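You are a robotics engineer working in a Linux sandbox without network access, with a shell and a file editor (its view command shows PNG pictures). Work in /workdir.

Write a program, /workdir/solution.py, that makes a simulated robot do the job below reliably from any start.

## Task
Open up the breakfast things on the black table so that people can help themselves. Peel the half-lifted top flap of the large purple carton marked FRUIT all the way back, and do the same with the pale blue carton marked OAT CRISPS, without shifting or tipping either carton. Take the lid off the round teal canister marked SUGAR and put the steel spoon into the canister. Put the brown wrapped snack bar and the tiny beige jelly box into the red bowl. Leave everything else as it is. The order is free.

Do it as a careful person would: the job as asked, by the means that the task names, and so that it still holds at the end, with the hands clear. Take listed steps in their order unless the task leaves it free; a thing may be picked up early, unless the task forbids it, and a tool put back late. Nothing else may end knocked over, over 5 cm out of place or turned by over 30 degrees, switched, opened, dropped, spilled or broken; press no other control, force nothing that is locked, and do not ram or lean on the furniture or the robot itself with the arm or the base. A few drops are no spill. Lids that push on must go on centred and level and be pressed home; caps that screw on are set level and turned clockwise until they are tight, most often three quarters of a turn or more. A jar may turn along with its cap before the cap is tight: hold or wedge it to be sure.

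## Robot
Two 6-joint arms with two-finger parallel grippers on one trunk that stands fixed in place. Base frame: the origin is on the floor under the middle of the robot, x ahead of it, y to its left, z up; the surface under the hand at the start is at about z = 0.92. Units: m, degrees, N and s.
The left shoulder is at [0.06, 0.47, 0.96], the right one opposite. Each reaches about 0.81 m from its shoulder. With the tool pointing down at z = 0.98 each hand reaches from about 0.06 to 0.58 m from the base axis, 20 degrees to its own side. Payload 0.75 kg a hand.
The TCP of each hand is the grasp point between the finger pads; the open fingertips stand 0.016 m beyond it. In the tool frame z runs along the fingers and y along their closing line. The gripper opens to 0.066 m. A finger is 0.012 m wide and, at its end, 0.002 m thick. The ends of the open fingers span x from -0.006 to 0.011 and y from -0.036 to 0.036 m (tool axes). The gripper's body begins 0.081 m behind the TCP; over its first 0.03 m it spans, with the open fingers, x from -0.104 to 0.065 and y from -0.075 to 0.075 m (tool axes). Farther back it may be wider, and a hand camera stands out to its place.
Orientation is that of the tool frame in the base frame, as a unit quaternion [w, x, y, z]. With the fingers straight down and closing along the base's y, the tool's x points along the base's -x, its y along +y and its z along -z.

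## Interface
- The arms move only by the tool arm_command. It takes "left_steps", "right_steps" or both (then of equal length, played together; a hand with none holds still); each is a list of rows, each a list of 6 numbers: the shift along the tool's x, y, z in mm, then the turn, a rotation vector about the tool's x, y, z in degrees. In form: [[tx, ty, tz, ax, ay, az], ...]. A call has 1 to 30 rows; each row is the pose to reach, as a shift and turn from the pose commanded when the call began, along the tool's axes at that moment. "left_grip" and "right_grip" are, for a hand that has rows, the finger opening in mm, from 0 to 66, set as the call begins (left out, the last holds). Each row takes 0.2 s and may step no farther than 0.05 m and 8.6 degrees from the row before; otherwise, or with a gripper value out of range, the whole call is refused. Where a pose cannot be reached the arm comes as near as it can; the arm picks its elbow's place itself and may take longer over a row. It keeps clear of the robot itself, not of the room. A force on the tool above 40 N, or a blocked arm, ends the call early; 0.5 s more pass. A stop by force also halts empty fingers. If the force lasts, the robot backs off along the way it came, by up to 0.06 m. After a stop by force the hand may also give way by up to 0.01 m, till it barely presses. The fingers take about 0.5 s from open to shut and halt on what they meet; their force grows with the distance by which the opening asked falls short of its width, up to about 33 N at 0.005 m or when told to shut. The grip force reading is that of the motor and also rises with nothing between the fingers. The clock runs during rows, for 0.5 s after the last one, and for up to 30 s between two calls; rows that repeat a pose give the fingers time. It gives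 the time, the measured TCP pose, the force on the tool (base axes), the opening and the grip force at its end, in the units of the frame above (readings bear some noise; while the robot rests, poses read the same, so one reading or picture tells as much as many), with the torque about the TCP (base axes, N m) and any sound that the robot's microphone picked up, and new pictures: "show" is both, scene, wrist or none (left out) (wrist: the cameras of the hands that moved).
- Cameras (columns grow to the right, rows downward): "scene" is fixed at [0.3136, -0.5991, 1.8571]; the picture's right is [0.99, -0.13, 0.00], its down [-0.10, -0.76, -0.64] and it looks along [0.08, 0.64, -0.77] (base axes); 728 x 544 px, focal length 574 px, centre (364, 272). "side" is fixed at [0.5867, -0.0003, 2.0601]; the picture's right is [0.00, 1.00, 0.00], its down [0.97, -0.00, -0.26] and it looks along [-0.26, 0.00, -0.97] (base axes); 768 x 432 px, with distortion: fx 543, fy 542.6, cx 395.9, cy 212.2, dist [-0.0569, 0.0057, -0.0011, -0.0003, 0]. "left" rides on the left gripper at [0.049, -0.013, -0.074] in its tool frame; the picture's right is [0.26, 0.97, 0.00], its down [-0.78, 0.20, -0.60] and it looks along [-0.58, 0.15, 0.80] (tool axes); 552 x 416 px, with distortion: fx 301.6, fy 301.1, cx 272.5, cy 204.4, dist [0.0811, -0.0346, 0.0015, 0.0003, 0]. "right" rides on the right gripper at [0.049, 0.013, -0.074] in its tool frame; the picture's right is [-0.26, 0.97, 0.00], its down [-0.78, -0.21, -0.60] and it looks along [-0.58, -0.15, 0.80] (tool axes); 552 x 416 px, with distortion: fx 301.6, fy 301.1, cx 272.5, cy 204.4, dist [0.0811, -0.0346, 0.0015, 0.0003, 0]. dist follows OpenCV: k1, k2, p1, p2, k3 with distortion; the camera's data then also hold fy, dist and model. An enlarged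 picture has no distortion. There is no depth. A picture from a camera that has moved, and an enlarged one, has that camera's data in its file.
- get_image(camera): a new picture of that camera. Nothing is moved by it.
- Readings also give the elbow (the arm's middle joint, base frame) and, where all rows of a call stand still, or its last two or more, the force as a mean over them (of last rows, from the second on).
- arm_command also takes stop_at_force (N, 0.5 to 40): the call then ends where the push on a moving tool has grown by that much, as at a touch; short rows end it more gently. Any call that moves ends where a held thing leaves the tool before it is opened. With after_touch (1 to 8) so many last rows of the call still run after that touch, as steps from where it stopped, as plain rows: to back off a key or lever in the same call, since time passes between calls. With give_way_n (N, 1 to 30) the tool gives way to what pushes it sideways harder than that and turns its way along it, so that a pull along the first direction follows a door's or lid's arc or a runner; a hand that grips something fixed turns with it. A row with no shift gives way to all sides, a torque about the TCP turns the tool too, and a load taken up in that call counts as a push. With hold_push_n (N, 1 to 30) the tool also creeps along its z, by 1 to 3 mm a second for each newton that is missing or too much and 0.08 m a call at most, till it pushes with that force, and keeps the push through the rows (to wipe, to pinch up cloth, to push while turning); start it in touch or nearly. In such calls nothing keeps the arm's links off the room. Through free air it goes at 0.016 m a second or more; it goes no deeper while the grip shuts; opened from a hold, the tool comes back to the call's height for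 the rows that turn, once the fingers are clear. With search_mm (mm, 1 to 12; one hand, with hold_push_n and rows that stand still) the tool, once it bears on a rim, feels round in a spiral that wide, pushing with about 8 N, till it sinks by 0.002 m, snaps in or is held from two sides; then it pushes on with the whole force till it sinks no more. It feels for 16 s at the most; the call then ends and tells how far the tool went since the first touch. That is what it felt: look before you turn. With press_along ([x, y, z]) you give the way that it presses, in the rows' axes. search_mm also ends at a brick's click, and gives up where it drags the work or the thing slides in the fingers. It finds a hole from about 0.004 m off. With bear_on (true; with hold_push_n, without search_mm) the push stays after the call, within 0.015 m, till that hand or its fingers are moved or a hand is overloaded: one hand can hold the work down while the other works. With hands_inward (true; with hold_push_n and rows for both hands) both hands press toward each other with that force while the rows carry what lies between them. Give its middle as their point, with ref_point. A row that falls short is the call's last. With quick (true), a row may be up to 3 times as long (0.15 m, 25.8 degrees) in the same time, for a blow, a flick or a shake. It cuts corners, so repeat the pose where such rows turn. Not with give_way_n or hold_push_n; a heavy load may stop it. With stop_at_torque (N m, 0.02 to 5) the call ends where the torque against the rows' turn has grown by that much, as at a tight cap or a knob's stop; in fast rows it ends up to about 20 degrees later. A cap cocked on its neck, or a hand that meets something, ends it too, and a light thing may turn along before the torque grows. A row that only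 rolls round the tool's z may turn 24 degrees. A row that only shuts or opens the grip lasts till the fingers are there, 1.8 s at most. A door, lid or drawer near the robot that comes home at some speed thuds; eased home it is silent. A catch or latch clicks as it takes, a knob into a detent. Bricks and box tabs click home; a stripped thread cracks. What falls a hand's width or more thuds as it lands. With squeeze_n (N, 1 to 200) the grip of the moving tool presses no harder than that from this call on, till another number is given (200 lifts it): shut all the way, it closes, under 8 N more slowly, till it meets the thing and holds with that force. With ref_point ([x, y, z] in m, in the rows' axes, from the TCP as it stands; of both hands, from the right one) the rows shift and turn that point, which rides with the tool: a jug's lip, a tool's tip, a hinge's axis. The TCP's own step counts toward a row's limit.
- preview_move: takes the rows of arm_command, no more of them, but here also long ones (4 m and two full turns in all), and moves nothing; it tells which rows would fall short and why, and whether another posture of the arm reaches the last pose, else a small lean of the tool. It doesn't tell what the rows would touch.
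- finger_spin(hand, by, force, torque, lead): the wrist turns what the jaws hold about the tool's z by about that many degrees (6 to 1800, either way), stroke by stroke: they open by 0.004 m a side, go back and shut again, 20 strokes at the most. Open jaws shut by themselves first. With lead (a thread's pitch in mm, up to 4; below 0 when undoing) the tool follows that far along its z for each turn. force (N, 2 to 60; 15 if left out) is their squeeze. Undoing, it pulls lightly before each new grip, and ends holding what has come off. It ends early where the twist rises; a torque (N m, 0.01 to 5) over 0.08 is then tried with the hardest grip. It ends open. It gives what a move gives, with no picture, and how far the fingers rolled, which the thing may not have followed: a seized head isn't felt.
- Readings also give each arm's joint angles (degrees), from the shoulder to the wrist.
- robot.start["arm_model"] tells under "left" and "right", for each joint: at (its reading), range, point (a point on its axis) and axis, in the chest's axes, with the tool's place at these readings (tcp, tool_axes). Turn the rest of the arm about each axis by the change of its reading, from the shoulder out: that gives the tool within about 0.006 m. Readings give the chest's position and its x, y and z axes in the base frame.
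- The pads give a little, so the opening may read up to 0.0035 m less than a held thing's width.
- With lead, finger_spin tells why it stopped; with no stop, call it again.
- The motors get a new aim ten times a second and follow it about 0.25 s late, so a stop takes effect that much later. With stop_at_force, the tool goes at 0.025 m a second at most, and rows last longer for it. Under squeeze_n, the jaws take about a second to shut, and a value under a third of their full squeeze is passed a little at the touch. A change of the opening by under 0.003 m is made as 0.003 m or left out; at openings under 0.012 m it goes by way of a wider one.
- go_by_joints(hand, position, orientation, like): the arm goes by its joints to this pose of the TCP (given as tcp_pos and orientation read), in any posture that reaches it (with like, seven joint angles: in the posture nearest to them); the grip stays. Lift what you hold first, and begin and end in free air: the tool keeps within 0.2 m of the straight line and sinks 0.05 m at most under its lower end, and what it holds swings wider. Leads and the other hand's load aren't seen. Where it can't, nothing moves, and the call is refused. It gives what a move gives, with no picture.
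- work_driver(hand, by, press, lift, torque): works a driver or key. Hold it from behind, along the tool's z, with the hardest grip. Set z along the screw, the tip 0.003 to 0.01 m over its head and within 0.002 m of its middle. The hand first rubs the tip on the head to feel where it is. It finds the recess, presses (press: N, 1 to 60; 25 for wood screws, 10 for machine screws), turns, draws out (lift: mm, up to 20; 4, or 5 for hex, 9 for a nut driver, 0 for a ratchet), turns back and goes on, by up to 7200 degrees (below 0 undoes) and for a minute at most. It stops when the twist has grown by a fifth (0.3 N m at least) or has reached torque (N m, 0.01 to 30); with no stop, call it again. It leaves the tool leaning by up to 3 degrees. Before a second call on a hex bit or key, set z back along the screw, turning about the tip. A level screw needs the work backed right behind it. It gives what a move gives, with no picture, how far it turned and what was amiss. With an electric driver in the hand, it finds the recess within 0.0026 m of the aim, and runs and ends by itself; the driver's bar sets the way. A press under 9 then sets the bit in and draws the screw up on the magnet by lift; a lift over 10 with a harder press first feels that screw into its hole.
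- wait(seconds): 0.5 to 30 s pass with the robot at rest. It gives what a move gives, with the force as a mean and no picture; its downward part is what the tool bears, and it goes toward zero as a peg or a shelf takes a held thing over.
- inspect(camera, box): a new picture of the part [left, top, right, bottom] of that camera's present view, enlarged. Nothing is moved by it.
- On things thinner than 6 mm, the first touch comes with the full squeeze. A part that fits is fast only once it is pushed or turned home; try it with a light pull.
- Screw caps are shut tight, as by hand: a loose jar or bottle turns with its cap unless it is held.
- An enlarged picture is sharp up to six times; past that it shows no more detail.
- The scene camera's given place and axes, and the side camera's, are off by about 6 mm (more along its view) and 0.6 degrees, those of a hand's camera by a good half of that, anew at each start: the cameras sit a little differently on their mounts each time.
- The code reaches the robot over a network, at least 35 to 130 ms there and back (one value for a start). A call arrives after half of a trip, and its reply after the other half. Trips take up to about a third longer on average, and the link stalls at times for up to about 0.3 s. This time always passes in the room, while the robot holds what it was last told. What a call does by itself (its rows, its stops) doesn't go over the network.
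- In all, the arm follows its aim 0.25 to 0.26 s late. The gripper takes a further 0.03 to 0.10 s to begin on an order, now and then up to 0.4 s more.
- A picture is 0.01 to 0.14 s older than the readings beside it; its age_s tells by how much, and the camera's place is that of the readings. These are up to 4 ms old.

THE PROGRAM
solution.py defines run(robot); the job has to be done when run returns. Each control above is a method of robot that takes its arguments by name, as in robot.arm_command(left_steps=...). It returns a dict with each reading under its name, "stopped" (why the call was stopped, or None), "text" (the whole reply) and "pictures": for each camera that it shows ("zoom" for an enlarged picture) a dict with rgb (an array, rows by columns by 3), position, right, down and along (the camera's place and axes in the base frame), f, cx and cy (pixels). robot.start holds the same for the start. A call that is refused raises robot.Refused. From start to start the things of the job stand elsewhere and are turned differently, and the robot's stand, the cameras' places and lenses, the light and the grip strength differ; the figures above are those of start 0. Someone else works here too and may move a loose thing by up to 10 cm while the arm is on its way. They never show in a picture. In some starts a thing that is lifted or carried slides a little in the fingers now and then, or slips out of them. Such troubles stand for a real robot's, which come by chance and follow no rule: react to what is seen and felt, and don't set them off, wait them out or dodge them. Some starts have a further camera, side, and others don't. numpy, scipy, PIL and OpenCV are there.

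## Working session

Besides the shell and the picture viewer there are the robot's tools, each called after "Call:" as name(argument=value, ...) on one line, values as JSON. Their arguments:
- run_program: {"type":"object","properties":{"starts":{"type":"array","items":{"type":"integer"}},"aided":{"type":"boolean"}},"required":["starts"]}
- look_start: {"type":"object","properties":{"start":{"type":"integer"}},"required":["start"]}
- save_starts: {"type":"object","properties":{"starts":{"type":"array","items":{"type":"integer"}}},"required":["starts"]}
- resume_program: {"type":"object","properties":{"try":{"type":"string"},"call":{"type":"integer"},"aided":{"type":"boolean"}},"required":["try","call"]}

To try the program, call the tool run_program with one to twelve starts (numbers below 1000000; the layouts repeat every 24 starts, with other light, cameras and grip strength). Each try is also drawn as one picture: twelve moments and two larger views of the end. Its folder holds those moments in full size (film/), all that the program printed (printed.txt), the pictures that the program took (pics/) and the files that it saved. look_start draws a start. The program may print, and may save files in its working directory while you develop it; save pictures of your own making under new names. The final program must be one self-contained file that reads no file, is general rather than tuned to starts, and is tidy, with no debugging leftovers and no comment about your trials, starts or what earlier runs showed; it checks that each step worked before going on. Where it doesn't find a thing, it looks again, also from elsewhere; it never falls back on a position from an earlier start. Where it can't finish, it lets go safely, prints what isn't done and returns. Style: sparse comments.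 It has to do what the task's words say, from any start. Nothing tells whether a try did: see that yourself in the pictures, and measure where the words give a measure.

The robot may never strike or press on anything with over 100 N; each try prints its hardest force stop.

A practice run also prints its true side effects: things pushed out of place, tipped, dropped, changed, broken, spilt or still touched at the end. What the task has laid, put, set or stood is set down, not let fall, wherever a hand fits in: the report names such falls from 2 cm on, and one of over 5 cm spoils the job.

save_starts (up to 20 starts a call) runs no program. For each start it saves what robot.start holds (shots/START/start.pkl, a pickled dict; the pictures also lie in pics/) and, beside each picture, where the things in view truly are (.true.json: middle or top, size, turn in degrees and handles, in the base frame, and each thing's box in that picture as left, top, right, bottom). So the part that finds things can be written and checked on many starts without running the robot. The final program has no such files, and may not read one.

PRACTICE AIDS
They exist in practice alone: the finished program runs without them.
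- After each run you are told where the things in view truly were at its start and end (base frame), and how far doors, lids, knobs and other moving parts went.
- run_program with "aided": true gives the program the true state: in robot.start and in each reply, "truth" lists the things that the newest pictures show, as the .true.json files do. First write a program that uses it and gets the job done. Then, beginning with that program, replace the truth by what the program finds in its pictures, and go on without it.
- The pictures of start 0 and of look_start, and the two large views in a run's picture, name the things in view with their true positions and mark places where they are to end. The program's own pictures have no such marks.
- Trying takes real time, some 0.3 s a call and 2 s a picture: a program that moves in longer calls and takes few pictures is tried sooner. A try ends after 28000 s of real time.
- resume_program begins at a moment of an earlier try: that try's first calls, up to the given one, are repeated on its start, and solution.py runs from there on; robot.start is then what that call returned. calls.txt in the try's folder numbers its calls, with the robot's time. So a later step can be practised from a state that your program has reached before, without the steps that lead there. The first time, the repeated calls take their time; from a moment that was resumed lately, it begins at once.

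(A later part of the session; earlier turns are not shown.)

```bash
cd /workdir && cat src/a_head.py src/b_things.py src/c_view.py
```

```text
"""Open two cartons and the sugar canister, put the spoon in it, fill the red bowl."""
from copy import copy
from dataclasses import dataclass, replace
from itertools import product

import cv2
import numpy as np
from scipy import ndimage
from scipy.spatial.transform import Rotation

DEG = np.pi / 180
UP = np.array([0, 0, 1.0])
TABLE = 0.92
WORK_AREA = np.array([[0.24, -0.56], [0.78, 0.52]])


# ---------------------------------------------------------------- geometry

def rot(axis, angle):
    c, s = np.cos(angle), np.sin(angle)
    i, j = (axis + 1) % 3, (axis + 2) % 3
    m = np.eye(3)
    m[i, i], m[i, j], m[j, i], m[j, j] = c, -s, s, c
    return m


def turn(vector):
    return Rotation.from_rotvec(vector).as_matrix()


def turn_vector(matrix):
    return Rotation.from_matrix(matrix).as_rotvec()


def norm(v):
    return np.linalg.norm(v, axis=-1)


def wrap(angle, period=2 * np.pi):
    return (angle + period / 2) % period - period / 2


def lathe(profile, n=32):
    a = np.linspace(0, 2 * np.pi, n, endpoint=False)
    return np.vstack([np.c_[r * np.cos(a), r * np.sin(a), np.full(n, z)] for r, z in profile])


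def block(dx, dy, dz):
    return np.array(list(product((-dx / 2, dx / 2), (-dy / 2, dy / 2), (0, dz))))


def line_gap(points, corners):
    """Distance from each point to a line through these corners."""
    start, along = corners[:-1], np.diff(corners, axis=0)
    offset = points[:, None] - start
    share = np.clip((offset * along).sum(2) / (along ** 2).sum(1), 0, 1)
    return norm(offset - share[..., None] * along).min(1)


def in_work_area(pos, margin=0.0):
    return ((pos[..., :2] > WORK_AREA[0] - margin) & (pos[..., :2] < WORK_AREA[1] + margin)).all(-1)


def table_grid(cell, margin):
    (x0, y0), (x1, y1) = WORK_AREA + [[-margin], [margin]]
    y, x = np.meshgrid(np.arange(y0, y1, cell), np.arange(x0, x1, cell))
    return np.stack([x, y, np.full_like(x, TABLE)], -1)


def climb(score, start, steps, levels=5):
    """Pattern search for a maximum."""
    x, steps = np.array(start, float), np.diag(steps)
    best = score(x)
    for _ in range(levels):
        for _ in range(20):
            before = best
            for step in (*steps, *-steps):
                value = score(x + step)
                if value > best:
                    x, best = x + step, value
            if best == before:
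                break
        steps = steps / 2
    return x, best


def cheapest(options, extra):
    """Of (cost, item) pairs the item, or None, for which cost + extra(item) is least, and that sum."""
    best, total = None, np.inf
    for cost, item in sorted(options, key=lambda option: option[0]):
        if cost >= total:
            break
        cost += extra(item)
        if cost < total:
            best, total = item, cost
    return best, total


def squeeze_cost(gap, least, plenty=0.025):
    return np.inf if gap < least else max(0, plenty - gap) * 30


# ---------------------------------------------------------------- the things

CARTONS = ('fruit', 'oat')
SIZES = {'fruit': (0.053, 0.235, 0.191), 'oat': (0.049, 0.186, 0.198), 'bar': (0.125, 0.034, 0.021),
         'jelly': (0.054, 0.029, 0.050), 'spoon': (0.189, 0.039, 0.018)}
FLAP_AJAR, FLAP_OPEN = 40 * DEG, 170 * DEG
# Round things as radius against height; the spoon as height and half width along its length.
PROFILES = {'canister': np.array([(0, 0), (0.053, 0), (0.053, 0.135)]),
            'lid': np.array([(0.0555, 0), (0.0555, 0.015), (0.048, 0.0205), (0.025, 0.025), (0, 0.0265)]),
            'bowl': np.array([(0, 0), (0.03, 0), (0.042, 0.005), (0.0585, 0.02), (0.0685, 0.04), (0.0755, 0.047), (0.0755, 0.05)])}
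KNOB = np.array([(0.005, 0.032), (0.0105, 0.037), (0.0105, 0.041), (0.008, 0.044)])
LID_SEAT = 0.121
SPOON = np.array([(-0.094, 0.002, 0.0055), (-0.07, 0.003, 0.0055), (-0.026, 0.008, 0.004), (0.025, 0.016, 0.0025)])
SHAPES = {name: lathe(profile) for name, profile in PROFILES.items()}
SHAPES.update(
    knob=lathe(KNOB, 16), rim=lathe([(0.0517, 0.135)]),
    belly=lathe(PROFILES['bowl'][:-2]), lip=lathe(PROFILES['bowl'][-2:]),
    scoop=lathe([(1, 0.012), (0.5, 0.002)], 16) * [0.031, 0.0195, 1] + [0.0635, 0, 0],
    stem=np.array([(x, side * half, z) for x, z, half in SPOON for side in (-1, 1)]),
    bar=np.vstack([block(0.084, 0.024, 0.021), block(0.09, 0.034, 0.011) + UP * 0.005, block(0.125, 0.03, 0) + UP * 0.0105]))
COLOUR = {'bowl': 'red', 'canister': 'teal', 'fruit': 'purple', 'oat': 'pale blue', 'lid': 'teal',
          'bar': 'brown', 'jelly': 'beige', 'spoon': 'steel'}


@dataclass
class Thing:
    """A thing with the middle of its foot at pos. A carton's flap is hinged along its +x side."""
    name: str
    pos: np.ndarray
    yaw: float = 0.0
    size: tuple = ()
    flap: float = FLAP_AJAR
    covered: bool = True
    with_spoon: bool = False
    inside: str = ''
    quality: float = 0.0
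    seen: float = 0.0

    def world(self, points):
        return np.asarray(points) @ rot(2, self.yaw).T + self.pos

    def local(self, points):
        return (points - self.pos) @ rot(2, self.yaw)

    def shifted(self, change):
        x, y, yaw, flap = change
        return replace(self, pos=self.pos + [x, y, 0], yaw=self.yaw + yaw, flap=self.flap + flap)

    def near(self, other):
        return norm(self.pos - other.pos) < 0.012 and abs(wrap(self.yaw - other.yaw)) < 10 * DEG and self.size == other.size

    def flap_section(self):
        """Hinge, free edge and edge of the tuck tab, as x and z."""
        width, _, height = self.size
        angles = self.flap - np.array([0, 105 * DEG])
        parts = np.c_[-np.cos(angles), np.sin(angles)] * [[width], [0.0135]]
        return np.cumsum([(width / 2 - 0.0005, height), *parts], axis=0)

    def shells(self):
        """Convex pieces that together give the thing's outline."""
        if self.name in CARTONS:
            halves = self.size[1] / 2 - np.array([0.001, 0.001, 0.007])
            flap = [(x, side * half, z) for (x, z), half in zip(self.flap_section(), halves) for side in (-1, 1)]
            return [block(*self.size), np.array(flap)]
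        if self.name == 'jelly':
            return [block(*self.size)]
        if self.name == 'canister' and self.covered:
            return [SHAPES['canister'], SHAPES['lid'] + UP * LID_SEAT]
        pieces = {'bowl': ('belly', 'lip'), 'spoon': ('scoop', 'stem')}
        return [SHAPES[piece] for piece in pieces.get(self.name, [self.name])]

    def details(self, eye):
        """Outlines that show inside the thing's own from this point of its frame."""
        if self.name in CARTONS and eye[0] < -0.06:
            return [block(*self.size)[:4]]
        if self.name == 'canister':
            return [SHAPES['knob'] + UP * LID_SEAT if self.covered else SHAPES['rim']]
        return [SHAPES['knob']] * (self.name == 'lid')

    def outline(self):
        return self.world(np.vstack(self.shells()))

    def patches(self):
        """Convex patches of colour as (points, colour, weight); a weight of -1 cuts a hole."""
        colour = COLOUR[self.name]
        if self.name == 'spoon':
            return [(self.world(shell), colour, weight) for shell, weight in zip(self.shells(), (1, 2))]
        if self.name in CARTONS and self.flap > 2 * FLAP_AJAR:
            body = self.world(block(*self.size))
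            return [(body, colour, 1), (body[1::2], colour, -1)]
        patches = [(self.outline(), colour, 1)]
        if self.name == 'canister' and not self.covered:
            patches.append((self.world(SHAPES['rim']), colour, -1))
        if self.name == 'lid':
            patches.append((self.world(SHAPES['knob']), 'brown', 3))
        return patches

    def gap(self, points):
        """Distance from each point to the thing."""
        x, y, z = self.local(points).T
        if self.name in PROFILES:
            section = np.c_[np.hypot(x, y), z]
            gap = line_gap(section, PROFILES[self.name]) - 0.002
            if self.with_spoon:
                gap = np.minimum(gap, line_gap(section, np.array([(0, 0.17), (0.06, 0.17), (0.04, 0.135)])) - 0.02)
            if self.name == 'canister' and self.covered:
                gap = np.minimum(gap, replace(self, name='lid', pos=self.pos + UP * LID_SEAT).gap(points))
            return np.minimum(gap, norm(section - [0, 0.036]) - 0.011) if self.name == 'lid' else gap
        beyond = np.c_[abs(x), abs(y), z] - np.multiply(self.size, [0.5, 0.5, 1])
        gap = norm(np.maximum(beyond, 0)) + np.minimum(beyond.max(1), 0)
        if self.name in CARTONS:
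            gap = np.minimum(gap, np.hypot(line_gap(np.c_[x, z], self.flap_section()), np.maximum(beyond[:, 1], 0)))
        return gap


# ---------------------------------------------------------------- pictures

# Hue range in degrees, saturation range, and least brightness as a multiple of the table's.
COLOURS = {'purple': (245, 300, 0.17, 1, 0.4), 'pale blue': (165, 225, 0.1, 0.38, 1.1),
           'teal': (165, 200, 0.38, 1, 0.5), 'red': (-15, 11, 0.3, 1, 0.6), 'brown': (12, 42, 0.28, 1, 0.6),
           'beige': (12, 55, 0.1, 0.42, 1.5)}


class View:
    """A picture without distortion, with its camera and its colour classes."""

    def __init__(self, picture):
        self.origin = np.array(picture['position'], float)
        self.axes = np.array([picture['right'], picture['down'], picture['along']], float)
        self.focal = np.array([picture['f'], picture.get('fy', picture['f'])])
        self.centre = np.array([picture['cx'], picture['cy']])
        rgb = np.asarray(picture['rgb'], np.float32)
        self.shape = rgb.shape[:2]
        self.hidden = np.zeros(self.shape, bool)
        if picture.get('dist') is not None:
            k = np.vstack([np.c_[np.diag(self.focal), self.centre], UP])
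            maps = cv2.initUndistortRectifyMap(k, np.array(picture['dist'], float), None, k, self.shape[::-1], cv2.CV_32FC1)
            self.hidden = cv2.remap(np.ones(self.shape, np.float32), *maps, cv2.INTER_LINEAR) < 0.99
            rgb = cv2.remap(rgb, *maps, cv2.INTER_LINEAR, borderMode=cv2.BORDER_REPLICATE)
        self.rgb = cv2.GaussianBlur(rgb, (0, 0), 0.7)
        self.tone = np.sqrt(self.rgb)
        self.masks = {}

    def depth(self, points):
        return (points - self.origin) @ self.axes[2]

    def pixel_size(self, point):
        return max(norm(point - self.origin), 0.1) / self.focal[0]

    def project(self, points):
        q = (points - self.origin) @ self.axes.T
        return np.clip(q[..., :2] / np.maximum(q[..., 2:], 0.01) * self.focal + self.centre, -9000, 9000)

    def on_plane(self, pixel, z):
        ray = np.append((np.asarray(pixel) - self.centre) / self.focal, 1) @ self.axes
        return self.origin + ray * (z - self.origin[2]) / min(ray[2], -1e-3)

    def sample(self, image, pixels, outside=0):
        u, v = (np.atleast_2d(pixels[..., k]).astype(np.float32) for k in (0, 1))
        return cv2.remap(np.asarray(image, np.float32), u, v, cv2.INTER_LINEAR, borderValue=(outside,) * 3)

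    def hull(self, points):
        return cv2.convexHull(np.int32(self.project(points) * 16))[:, 0]

    def region(self, points, grow=0.0):
        """Mask of the convex hull of the points, grown by a length in metres."""
        mask = np.zeros(self.shape, np.uint8)
        if self.depth(points).max() > 0.02:
            hull = self.hull(points)
            cv2.fillConvexPoly(mask, hull, 1, shift=4)
            if grow:
                cv2.polylines(mask, [hull], True, 1, int(2 * grow / self.pixel_size(points.mean(0))) + 1, shift=4)
        return mask > 0

    def silhouette(self, thing, grow=0.0):
        return np.any([self.region(thing.world(shell), grow) for shell in thing.shells()], axis=0)

    def total(self, image, points):
        hull = self.hull(points)
        low = np.clip(hull.min(0) // 16, 0, self.shape[::-1])
        high = np.clip(hull.max(0) // 16 + 2, 0, self.shape[::-1])
        if (high <= low).any() or self.depth(points[0]) < 0.02:
            return 0.0
        mask = np.zeros((high - low)[::-1], np.uint8)
        cv2.fillConvexPoly(mask, np.int32(hull - low * 16), 1, shift=4)
        return float((image[low[1]:high[1], low[0]:high[0]] * mask).sum())

    def hide_balls(self, centres, radii):
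        mask = self.hidden.astype(np.uint8)
        for pixel, depth, radius in zip(self.project(centres), self.depth(centres), radii):
            if depth > 0.05:
                cv2.circle(mask, tuple(np.int32(pixel)), int(radius * self.focal[0] / depth), 1, -1)
        self.hidden = mask > 0

    def classify(self):
        """Balance the colours on the table top and sort the pixels into classes."""
        self.table = self.region(block(0.74, 1.1, 0) + [0.62, -0.1, TABLE])
        pixels = self.rgb[self.table & ~self.hidden]
        pixels = pixels[(np.ptp(pixels, axis=1) < 0.25 * pixels.max(1)) & (pixels.max(1) < 125)]
        grey = np.median(pixels, 0) if len(pixels) > 3000 else np.array([68, 65, 61.0])
        glare = np.clip((self.rgb.max(2, keepdims=True) - 225) / 25, 0, 1)
        gain = grey.mean() / grey * (1 - glare) + glare
        self.balanced = np.float32(self.rgb * gain / np.clip(grey.mean(), 55, 75))
        hue, sat, val = cv2.split(cv2.cvtColor(self.balanced, cv2.COLOR_RGB2HSV))
        for name, (h0, h1, s0, s1, v0) in COLOURS.items():
            self.masks[name] = ((hue - h0) % 360 < h1 - h0) & (sat > s0) & (sat <= s1) & (val > v0)
        self.masks['beige'] |= (sat < 0.2) & (val > 2.4) & ~self.masks['pale blue']
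        self.masks['bare'] = (sat * np.minimum(val, 1) < 0.13) & (val < 2.1)

    def contrast(self):
        """How far each pixel departs from its surroundings, where 1 is a clear departure."""
        if 'contrast' not in self.masks:
            shrink = min(1, (self.origin[2] - TABLE) * 1.1 / self.focal[0] / 0.0025)
            small = cv2.resize(np.uint8(np.clip(self.balanced * 60, 0, 255)), None, fx=shrink, fy=shrink, interpolation=cv2.INTER_AREA)
            around = cv2.resize(cv2.medianBlur(small, 23), self.shape[::-1]) / np.float32(60)
            change = np.log((self.balanced + 0.3) / (around + 0.3))
            light = change.mean(2)
            self.masks['contrast'] = np.maximum(light / 0.2, -light / 0.35) + norm(change - light[..., None]) / 0.12
        return self.masks['contrast']

    def evidence(self, colour):
        """Per pixel: +1 for a thing of this colour, -1 against it."""
        if colour == 'steel':
            return np.minimum(self.contrast(), 1) * 2 - 1
        weight = np.where(self.masks['bare'], -1, -0.3).astype(np.float32)
        if colour in ('purple', 'pale blue'):
            weight[self.masks['beige'] | self.masks['brown']] = 0.3
        if colour == 'pale blue':
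            weight[self.masks['purple'] | self.masks['teal']] = -0.6
        if colour == 'beige':
            weight[self.masks['red']] = -1
        weight[self.masks[colour]] = 1
        if colour == 'pale blue':
            weight[~self.table & self.masks[colour]] = 0.2
        return weight

    def edges(self, pixels, normals, reach):
        """The offset along each normal to the clearest edge nearby, and whether there is one."""
        steps = np.arange(-reach - 0.75, reach + 0.8, 0.25)
        lines = pixels[:, None] + normals[:, None] * steps[:, None]
        tangents = normals[:, None, ::-1] * [1, -1]
        profile = sum(self.sample(self.tone, lines + k * tangents) for k in (-2, 0, 2)) / 3
        slope, steps = norm(profile[:, 6:] - profile[:, :-6]), steps[3:-3]
        k = (np.minimum(slope, 1 + slope / 4) * np.exp(-0.5 * (steps / reach) ** 2)).argmax(1)
        return steps[k], (slope.max(1) > 0.3) & (abs(steps[k]) < reach)

    def contour(self, thing, hidden):
        """Points on the thing's visible outlines, as a mix of its corners, and their normals in the picture."""
        shells = [thing.world(shell) for shell in thing.shells()]
        pieces = shells + [thing.world(detail) for detail in thing.details(thing.local(self.origin))]
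        corners = np.vstack(pieces)
        mixes, normals, first = [np.zeros((0, len(corners)))], [np.zeros((0, 2))], 0
        for number, piece in enumerate(pieces):
            first += len(piece)
            if self.depth(piece).min() < 0.02:
                continue
            order = cv2.convexHull(np.float32(self.project(piece)), returnPoints=False)[:, 0] + first - len(piece)
            after = np.roll(order, -1)
            sides = self.project(corners[after]) - self.project(corners[order])
            length = np.r_[0, np.cumsum(norm(sides))]
            at = np.arange(2, length[-1], max(5, length[-1] / 200))
            k = np.searchsorted(length, at) - 1
            share = (at - length[k]) / norm(sides)[k]
            mix = np.zeros((len(at), len(corners)))
            mix[range(len(at)), order[k]], mix[range(len(at)), after[k]] = 1 - share, share
            normal = sides[k, ::-1] * [1, -1] / norm(sides)[k, None]
            covered = hidden
            if number < len(shells):
                covered = np.any([hidden] + [self.region(other) for other in shells if other is not piece], axis=0)
            if len(at):
                pixels = self.project(mix @ corners)
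                free = self.sample(covered, pixels + 3 * normal, 1)[0] + self.sample(hidden, pixels - 3 * normal, 1)[0] < 0.1
                mixes.append(mix[free])
                normals.append(normal[free])
        return np.vstack(mixes), np.vstack(normals)
```

```bash
cd /workdir && cat src/h_plan.py src/i_job.py
```

```text
# ---------------------------------------------------------------- plans

def stretch_cost(q):
    """A nearly straight arm moves less truly and feels less."""
    return max(0, 55 - q[2] / DEG) ** 2 / 900


def flap_tip(arm):
    """The end of the lower finger while the open hand lies on its side."""
    return np.array([TIP_X, -arm.side * (WIDE / 2 + 0.0013), TIP_Z])


def flap_line(carton):
    """The way of a fingertip, as x and z from the hinge: in under the flap, over the hinge below the tuck tab, and down."""
    width = carton.size[0]
    height = max(0.009, width * np.sin(min(carton.flap, 70 * DEG)) - 0.024)
    return np.array([(-width - 0.09, height + 0.01), (-width - 0.025, height), (0.019 - width, height),
                     (-0.015, width - 0.018), (0.019, width - 0.016), (width - 0.013, 0.02), (width - 0.02, 0.008)])


def flap_poses(arm, carton, style):
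    y, azimuth, pitch = style
    axes = pointing(azimuth, pitch * DEG, arm.side * np.pi / 2)
    return [(carton.world([x + carton.size[0] / 2, y, z + carton.size[2]]) - axes @ flap_tip(arm), axes) for x, z in flap_line(carton)]


def flap_style(arm, carton):
    """Where along the flap the finger works, from which side and how steeply."""
    planner = copy(arm)
    planner.things = {**arm.things, carton.name: replace(carton, flap=FLAP_OPEN)}
    side = np.sign(arm.shoulder[1] - carton.pos[1])
    options = [(3 * y + 0.15 * share + (pitch - 26) / 100, (y * side, arm.bearing(carton.pos) * share, pitch))
               for y, share, pitch in product((0.02, 0.04, 0.055), (0, 0.35, 0.7, 1), (26, 29))]

    def extra(style):
        path = [planner.solve(*pose) for pose in flap_poses(arm, carton, style)]
        cost = squeeze_cost(planner.clearance(path, hand_balls(WIDE), (carton.name,)), 0.003, 0.02)
        return cost if cost == np.inf else cost + stretch_cost(path[-2])
    return cheapest(options, extra)[0]


def backed_off(pos, axes):
    return pos + (UP - axes[:, 2]) * 0.036, axes


@dataclass
class Hold:
    """A way to take a thing: TCP and tool axes in its frame, the axes once the jaws have squared it up, and its width."""
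    point: np.ndarray
    axes: np.ndarray
    squared: np.ndarray
    width: float

    def poses(self, thing):
        """The pose above the thing and the pose at it."""
        pose = thing.world(self.point), rot(2, thing.yaw) @ self.axes
        return backed_off(*pose), pose

    def placed(self, pos, axes):
        return pos + axes @ self.point, axes @ self.squared

    def left(self, thing, pos, axes):
        """The thing as the tool leaves it at this pose."""
        frame = axes @ self.squared.T
        return replace(thing, pos=pos - frame @ self.point, yaw=np.arctan2(frame[1, 0], frame[0, 0]))

    def load(self, thing):
        points = np.vstack(thing.shells())
        return (points[::len(points) // 40 + 1] - self.point) @ self.squared

    @property
    def opening(self):
        return min(WIDE, self.width + 0.028)


def holds(thing):
    """Ways to take a thing, each with a cost."""
    ways, tilts, skews = [(0, 0, 0.0)], np.arange(-55, 56, 11), [(0, 0)]
    if thing.name == 'lid':
        spot, floor = (0, 0, 0.036), 0.0265
        ways = [(angle, 0.021, 0) for angle in range(0, 180, 20)]
        tilts = np.arange(-44, 45, 11)
    elif thing.name == 'spoon':
        spot, floor = (-0.05, 0, 0.0055), 0
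        ways, tilts, skews = [(0, 0.01, 0)], np.arange(-35, 1, 7), [(0, 0), (-12, 0), (12, 0), (0, -6), (0, 6)]
    else:
        length, width, height = thing.size
        spot, floor = (0, 0, max(height - 0.014, height / 2)), 0.002
        ways = [(0, width, 0.6 * (width > 0.04))] + [(90, length, 0.6)] * (length < 0.06)
        skews = list(product((0, -13, 13, -26, 26), (0, -10, 10, -20, 20)))
    options = []
    for (angle, width, cost), flip, tilt, (twist, lean) in product(ways, (0, np.pi), tilts, skews):
        squared = rot(2, angle * DEG) @ rot(1, np.pi + tilt * DEG) @ rot(2, flip)
        axes = rot(2, twist * DEG) @ squared @ rot(0, lean * DEG)
        point = spot - axes[:, 2] * (TIP_Z - min(0.011, spot[2]))
        corners = np.vstack([finger(width, side, [0]) for side in (-1, 1)]) @ axes.T + point
        point[2] += max(0, floor - corners[:, 2].min())
        if thing.size:
            width = max(width, np.ptp(block(*thing.size) @ axes[:, 1])) if thing.name == 'jelly' else width
        if width < WIDE - 0.008:
            liked = -21 if thing.name == 'spoon' else 0
            options.append((cost + ((tilt - liked) / 55) ** 2 + abs(twist) / 40 + abs(lean) / 20, Hold(point, axes, squared, width)))
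    return options


def bowl_floor(bowl, points):
    """Height of the bowl's inside under each point."""
    radius, height = PROFILES['bowl'][:-1].T
    return bowl.pos[2] + np.interp(norm((points - bowl.pos)[:, :2]) + 0.0035, radius, np.maximum(height + 0.003, 0.007))


def rests_in_bowl(thing, bowl, other):
    """Places for a thing in the bowl: in the middle, or beside what is there. Each is a cost and a way down."""
    if other:
        yaws = other.yaw + np.arange(4) * np.pi / 2
        spots = [(yaw, other.world([0, side * (other.size[1] / 2 + 0.003 + abs(block(*thing.size) @ rot(2, yaw - other.yaw)[1]).max()), 0]))
                 for yaw in yaws for side in (-1, 1)]
    else:
        spots = [(yaw, bowl.pos) for yaw in np.arange(0, 360, 15) * DEG]
    options = []
    for yaw, pos in spots:
        points = replace(thing, pos=pos * [1, 1, 0], yaw=yaw).outline()
        pos = np.r_[pos[:2], (bowl_floor(bowl, points) - points[:, 2]).max()]
        options.append((15 * norm((pos - bowl.pos)[:2]), [(pos + UP * 0.06, rot(2, yaw)), (pos, rot(2, yaw))]))
    return options


def spots_for_lid(arm, points, clutter):
    """The best few places for the lid on the table, each with a cost."""
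    radius = PROFILES['lid'][0, 0]
    cost = 25 * clutter + norm(points - arm.things['canister'].pos) + 40 * np.maximum(0, norm(points - arm.shoulder) - 0.5)
    for name, thing in arm.things.items():
        if name != 'lid':
            plenty = 0.05 if name in ('spoon', 'bowl') else 0.03
            gap = np.min([thing.gap(points + UP * height) for height in (0.005, 0.045)], axis=0) - radius
            cost += 2 * np.clip(1 - gap / plenty, 0, 2) ** 2 + 99 * (gap < 0.008)
    spots = []
    for k in np.argsort(cost)[:200]:
        if cost[k] < 9 and all(norm(points[k] - spot) > 0.025 for _, spot in spots):
            spots.append((cost[k], points[k]))
    return spots[:6]


def rests_on_table(spots):
    return [(cost, [(spot + UP * 0.06, rot(2, yaw)), (spot, rot(2, yaw))])
            for (cost, spot), yaw in product(spots, np.arange(0, 360, 20) * DEG)]


def rests_in_canister(canister):
    """Ways for the spoon to go in upright and to end leaning, with its tip on the floor."""
    options, tip = [], np.array([SIZES['spoon'][0] / 2, 0, 0.012])
    for spin, side, lean in product(np.arange(0, 360, 15), (0, -45, 45, -90, 90, 180), (26, 18)):
        upright, away = rot(2, spin * DEG) @ rot(1, np.pi / 2), rot(2, (spin + 180 + side) * DEG)
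        tips = canister.pos + UP * 0.165, canister.pos + UP * 0.009 - away[:, 0] * 0.021
        frames = [turn(away[:, 1] * angle * DEG) @ upright for angle in (4, lean)]
        options.append((abs(side) / 400 + (26 - lean) / 50, [(point - axes @ tip, axes) for point, axes in zip(tips, frames)]))
    return options


def best_rest(arm, thing, hold, rests, touch):
    """The tool's poses above and at the best of the rests, and its cost."""
    load, hand = hold.load(thing), hand_balls(hold.width + 0.01)
    load = np.c_[load, np.zeros(len(load))]
    options = []
    for cost, way in rests:
        poses = [hold.placed(*pose) for pose in way]
        path = [arm.solve(*pose) for pose in poses]
        if all(q is not None for q in path):
            options.append((cost + 0.08 * abs(path[1][3]) + 0.03 * abs(path[1][5]) + 0.2 * norm(path[1] - path[0]) + stretch_cost(path[1]), poses))

    def extra(poses):
        path = [arm.solve(*pose) for pose in poses_between(*poses, 3)]
        return squeeze_cost(min(arm.clearance(path, hand, touch[1:]), arm.clearance(path, load, touch) + 0.005), 0.002, 0.015)
    return cheapest(options, extra)


def best_hold(arm, thing, rests, touch):
    """The best hold for taking a thing to one of the rests."""
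    planner = copy(arm)
    planner.things = {name: other for name, other in arm.things.items() if name != thing.name}
    options = []
    for cost, hold in holds(thing):
        path = [arm.solve(*pose) for pose in hold.poses(thing)]
        if all(q is not None for q in path):
            options.append((cost + 0.08 * abs(path[1][3]) + 0.04 * abs(path[1][5]) + 0.2 * norm(path[1] - path[0]) + stretch_cost(path[1]), hold))
    least, own = min((cost for cost, _ in rests), default=0), ('table', thing.name, thing.inside)

    def extra(hold):
        cost = squeeze_cost(arm.room(poses_between(*hold.poses(thing), 2), hand_balls(hold.opening), own), 0.003, 0.02)
        return cost if cost == np.inf else cost + best_rest(planner, thing, hold, rests, touch)[1] - least
    return cheapest(options, extra)[0]


# ---------------------------------------------------------------- the job

# Poses of the left hand to look from, as x, y, z, azimuth, pitch and roll; the right hand mirrors them.
SURVEY = [(0.21, 0.28, 1.22, -35, 80, 0), (0.32, 0.41, 1.24, -35, 70, 60), (0.36, 0.36, 1.23, 10, 75, 100)]
SEARCH = [(0.33, 0.17, 1.24, -45, 65, 0), (0.5, 0.33, 1.24, -15, 60, 0), (0.48, 0.42, 1.24, -5, 62, 80)]
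HANDS = {'bar': 'right', 'jelly': 'right', 'oat': 'right', 'fruit': 'left', 'lid': 'left', 'spoon': 'left'}
GOALS = {'bar': ('bowl', 'jelly'), 'jelly': ('bowl', 'bar'), 'lid': ('table',), 'spoon': ('canister',)}
TASKS = {'bar': 'snack bar into the bowl', 'jelly': 'jelly box into the bowl', 'oat': 'flap of the oat carton',
         'fruit': 'flap of the fruit carton', 'lid': 'lid off the canister', 'spoon': 'spoon into the canister'}
ROUNDS, TRIES = 3, 6


class Job:
    def __init__(self, robot):
        self.robot, self.world = robot, World(robot)
        self.things, self.arms = self.world.things, self.world.arms
        self.arm, self.held, self.clutter = self.arms['right'], None, None
        self.unsure, self.spoon_in = set(), False
        self.pushes = dict.fromkeys(CARTONS, 0)

    def done(self, name):
        thing = self.things.get(name)
        if name == 'spoon':
            return self.spoon_in
        if name in self.unsure or self.held or self.mark(name) != name:
            return False
        if name == 'lid':
            return thing is None or not thing.inside
        if name in CARTONS:
            return thing is not None and thing.flap > FLAP_OPEN - (4 if self.pushes[name] < 2 else 8) * DEG
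        return thing is not None and thing.inside == 'bowl'

    def mark(self, name):
        """The thing to watch for a step: the lid counts as part of the canister until it has been lifted."""
        return 'canister' if name == 'lid' and self.things.get('canister', self.world.models['canister']).covered else name

    def park(self, arm):
        if norm(arm.read - arm.home) > 0.2:
            arm.travel(arm.home + arm.error[:6], grip=WIDE)

    def use(self, arm):
        if arm is not self.arm:
            self.park(self.arm)
        self.arm = arm

    # Looking

    def study(self, views, names):
        found = self.world.study(views, names)
        self.unsure -= set(found)
        return found

    def snaps(self, *cameras):
        return [self.world.snap(name) for name in (*cameras, *self.world.fixed)]

    def tour(self, poses):
        """Views of the table from the fixed cameras and from both hands."""
        self.park(self.arm)
        views = self.snaps()
        for arm in self.arms.values():
            self.use(arm)
            for x, y, z, azimuth, pitch, roll in poses:
                axes = pointing(azimuth * arm.side * DEG, pitch * DEG, roll * arm.side * DEG)
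                arm.travel(arm.solve(np.array([x, y * arm.side, z]), axes), grip=WIDE)
                views.append(self.world.snap(arm.name))
        return views

    def survey(self):
        views = self.tour(SURVEY)
        for arm in self.arms.values():
            arm.find_lens([view for view in views if view.camera is arm])
        names = set(COLOUR) - {'lid'}
        missing = names - set(self.study(views, names))
        if missing:
            self.study(self.tour(SEARCH), missing)
        self.clutter = self.world.clutter(views, 0.066)

    def glance(self):
        """Let the fixed cameras tell whether anything has been moved."""
        before = {name: thing for name, thing in self.things.items() if not thing.inside and name not in self.unsure}
        self.world.study(self.snaps(), before)
        moved = {name for name, thing in before.items() if not thing.near(self.things[name])}
        self.unsure |= {name for name, thing in self.things.items() if moved & {name, thing.inside}}

    def look(self, name):
        """Make sure that a thing is still where it was."""
        before = self.things[name]
        views = [self.world.snap(self.arm.name), self.world.snap('scene')]
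        if not self.study(views, [name]):
            self.unsure.add(name)
            raise Setback(f'the {name} is not in view')
        if not before.near(self.things[name]):
            for other in [each for each in self.things.values() if each.inside == name]:
                self.world.put(replace(other, pos=other.pos + self.things[name].pos - before.pos), 0.005)
            raise Setback(f'the {name} has moved')

    def face(self, thing, axes=None):
        """Bring the hand's camera to where it sees the whole thing, if possible with these tool axes."""
        arm, points = self.arm, thing.outline()
        choices = [(abs(pitch - 75) / 200 + abs(roll) / 1000, pointing(arm.bearing(thing.pos), pitch * DEG, roll * DEG))
                   for pitch in (35, 50, 65, 80) for roll in range(-150, 151, 50)]
        if axes is not None:
            choices = [(norm(turn_vector(each @ axes.T)) / 5, each) for each in [axes] + [each for _, each in choices]]
        arm.travel(arm.vantage(points[::len(points) // 30 + 1], choices, (thing.name, thing.inside)), grip=WIDE)

    def find(self, name):
        """Look again for a thing whose place is in doubt: from close by, then from all around."""
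        if name in self.things and name not in self.unsure:
            return
        last = self.things.get(name, self.world.models[name])
        if in_work_area(last.pos, 0.05):
            if norm(last.pos - self.arm.shoulder) > 0.72:
                self.use(min(self.arms.values(), key=lambda arm: norm(last.pos - arm.shoulder)))
            self.face(self.things.get(last.inside, last))
            if name in self.study(self.snaps(self.arm.name), [name, last.inside]):
                return
        if name not in (*LANDMARKS, *CARTONS):
            self.world.lose(last)
        if not any(self.study(self.tour(poses), [name]) for poses in (SURVEY, SEARCH)):
            self.unsure.discard(name)
            raise Impasse(f'the {name} was not found')

    def check_spoon(self):
        """Look into the canister for a spoon that was last held near it."""
        if 'spoon' not in self.things and norm(self.world.models['spoon'].pos - self.things['canister'].pos) < 0.16:
            self.things['canister'].with_spoon = True
            self.face(replace(self.world.models['lid'], name='canister', covered=False, pos=self.things['canister'].pos + UP * 0.03))
            views = self.snaps(self.arm.name)
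            self.spoon_in = bool(self.study(views, ['canister'])) and self.world.streak(views[0]) > 0.02
            self.things['canister'].with_spoon = self.spoon_in

    def verify(self, name):
        """Settle all doubts about the things of a step and about those that may be in its way."""
        for vessel in set(GOALS.get(name, ())[:1]) - {'table'}:
            self.find(vessel)
        if name == 'spoon':
            self.check_spoon()
        if not self.done(name):
            self.find(self.mark(name))
        for other in sorted(self.unsure & set(self.things)):
            self.find(other)

    # The flaps

    def open_flap(self, name, style):
        arm = self.arm
        arm.travel(arm.solve(*flap_poses(arm, self.things[name], style)[0]), grip=WIDE)
        self.look(name)
        arm.glide(*flap_poses(arm, self.things[name], style)[:2], 0.012)
        self.look(name)
        carton = self.things[name]
        poses = flap_poses(arm, carton, style)
        arm.settle(poses[1], 0.003)
        self.world.pushed.add(name)
        self.unsure.add(name)
        for start, end in zip(poses[1:-2], poses[2:-1]):
            arm.glide(start, end, 0.0055)
        for _ in range(9):
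            pos, axes = arm.pose
            x, _, z = carton.local(pos + axes @ flap_tip(arm)) - np.multiply(carton.size, [0.5, 0, 1])
            left = z - x * np.tan(np.pi - FLAP_OPEN) - 0.001 + 0.0015 * min(self.pushes[name], 2)
            if left < 0.0007:
                break
            arm.nod(min(left, 0.0035))
        self.pushes[name] += 1
        self.things[name] = replace(carton, flap=FLAP_OPEN)
        arm.nod(-0.022)
        arm.line(arm.pose[0] + UP * 0.02 - axes[:, 2] * 0.03)
        arm.travel(arm.solve(*poses[0]))
        self.look(name)

    # Taking and putting

    def target(self, name):
        if self.mark(name) == name:
            return self.things[name]
        return replace(self.world.models[name], pos=self.things['canister'].pos + UP * LID_SEAT, inside='canister')

    def rests(self, arm, thing):
        if thing.name == 'lid':
            return rests_on_table(spots_for_lid(arm, *self.clutter))
        if thing.name == 'spoon':
            return rests_in_canister(self.things['canister'])
        other = self.things.get(GOALS[thing.name][1])
        return rests_in_bowl(thing, self.things['bowl'], other if other and other.inside else None)

    def pick(self, name, hold):
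        arm, mark = self.arm, self.mark(name)
        if name == 'spoon':
            self.face(self.things[name], hold.poses(self.things[name])[0][1])
            self.look(mark)
        arm.travel(arm.solve(*hold.poses(self.target(name))[0]), grip=WIDE)
        self.look(mark)
        hover, grasp = hold.poses(self.target(name))
        arm.line(*hover)
        arm.glide(hover, poses_between(hover, grasp, 2)[1], 0.012)
        self.look(mark)
        thing = self.target(name)
        hover, grasp = hold.poses(thing)
        half = poses_between(hover, grasp, 2)[1]
        arm.line(*half, grip=hold.opening)
        if arm.glide(half, grasp, 0.005, 0.005) > 0.008:
            raise Setback(f'something is in the way to the {name}')
        if name in ('lid', 'spoon'):
            arm.sink(grasp[0][2] - 0.0005)
        hold = replace(hold, point=hold.point + UP * (arm.pose[0] - grasp[0]))
        self.held = thing, hold
        if name == 'jelly':
            arm.pinch(hold.width - 0.001, min(thing.size) - 0.012, 3.8)
        else:
            arm.grip(0, 14 if name == 'bar' else 200)
        if not self.holding():
            raise Setback(f'the fingers missed the {name}')
        arm.load = hold.load(thing)
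        self.world.lose(thing)
        if name == 'lid':
            self.things['canister'].covered = False
        arm.line(arm.pose[0] + UP * 0.022, stride=0.008)
        arm.line(*hover, stride=0.015)

    def holding(self):
        return self.arm.squeeze > 1.2 and self.arm.opening > (0.0008 if self.held[0].name == 'spoon' else 0.012)

    def let_go(self, wider):
        self.unsure.add(self.mark(self.held[0].name))
        self.arm.load, self.held = None, None
        self.arm.grip(self.arm.opening + wider)

    def place(self, thing, hold):
        arm, name, goal = self.arm, thing.name, GOALS[thing.name][0]
        way, _ = best_rest(arm, thing, hold, self.rests(arm, thing), GOALS[name])
        if way is None:
            raise Impasse(f'there is no way to put the {name} down')
        above, rest = way
        low = poses_between(above, rest, int(norm(above[0] - rest[0]) / 0.024))[-2]
        vessel = self.things.get(goal)

        def updated(pose):
            return pose if vessel is None else (pose[0] + self.things[goal].pos - vessel.pos, pose[1])

        arm.travel(arm.solve(*above))
        if vessel:
            self.look(goal)
        arm.line(*updated(above))
        if arm.glide(updated(above), updated(low), 0.012, 0.009):
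            raise Setback(f'something is in the way of the {name}')
        if vessel:
            self.look(goal)
        arm.glide(updated(low), updated(rest), 0.0045, 0.005)
        if not self.holding():
            raise Setback(f'the {name} has slipped')
        if name == 'spoon':
            self.world.lose(replace(thing, pos=vessel.pos))
        else:
            self.world.put(replace(hold.left(thing, *updated(rest)), inside=goal if vessel else ''))
        self.let_go(0.016 if goal == 'bowl' else 0.028)
        arm.line(*backed_off(*arm.pose), stride=0.012)

    def put_back(self):
        """Set down what is held: where it was taken, or else straight below."""
        arm, (thing, hold) = self.arm, self.held
        hover, grasp = hold.poses(thing)
        if self.safely(arm.travel, arm.solve(*hover)):
            grasp = np.r_[arm.pose[0][:2], grasp[0][2] - thing.pos[2] + TABLE], arm.pose[1]
        self.safely(arm.glide, arm.pose, grasp, 0.006, 0.005)
        self.world.lose(hold.left(thing, *arm.pose))
        self.let_go(0.028)
        arm.withdraw()

    def recover(self):
        """After a setback: open the fingers if they have nothing to carry, and get clear."""
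        arm = self.arm
        if self.held and (arm.load is None or not self.holding()):
            thing, hold = self.held
            if arm.load is not None:
                self.world.lose(hold.left(thing, *arm.pose))
            self.let_go(hold.opening - arm.opening)
        arm.withdraw()

    # The steps

    def plan(self, name):
        """Choose the arm for a step, the usual one if it can do it, and return its way of doing it."""
        for arm in sorted(self.arms.values(), key=lambda arm: arm.name != HANDS[name]):
            if name in CARTONS:
                plan = flap_style(arm, self.things[name])
            else:
                plan = best_hold(arm, self.target(name), self.rests(arm, self.target(name)), GOALS[name])
            if plan:
                self.use(arm)
                return plan
        raise Impasse(f'neither arm can get at the {name}')

    def step(self, name):
        if not self.held:
            self.verify(name)
            if self.done(name):
                return
            (self.open_flap if name in CARTONS else self.pick)(name, self.plan(name))
        if self.held:
            self.place(*self.held)
        self.verify(name)

    def safely(self, action, *arguments):
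        """Do something; returns the trouble that ended it, if any."""
        try:
            action(*arguments)
        except (Setback, self.robot.Refused) as trouble:
            print(f'Setback: {trouble}')
            return trouble

    def attempt(self, name):
        self.safely(self.use, self.arms[HANDS[name]])
        self.glance()
        for _ in range(TRIES):
            trouble = self.safely(self.step, name)
            if trouble:
                self.safely(self.recover)
            if self.done(name) or isinstance(trouble, Impasse):
                break
        if self.held:
            self.safely(self.put_back)

    def insist(self, action, *arguments):
        for _ in range(3):
            if not self.safely(action, *arguments):
                return True
            self.safely(self.recover)
        return False

    def run(self):
        if self.insist(self.survey):
            for name in list(HANDS) * ROUNDS:
                if not self.done(name) and (name != 'spoon' or self.done('lid')):
                    self.attempt(name)
        for self.arm in self.arms.values():
            self.insist(self.park, self.arm)
        left = [task for name, task in TASKS.items() if not self.done(name)]
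        print(f'Not done: {", ".join(left)}.' if left else 'All done.')


def run(robot):
    Job(robot).run()
```

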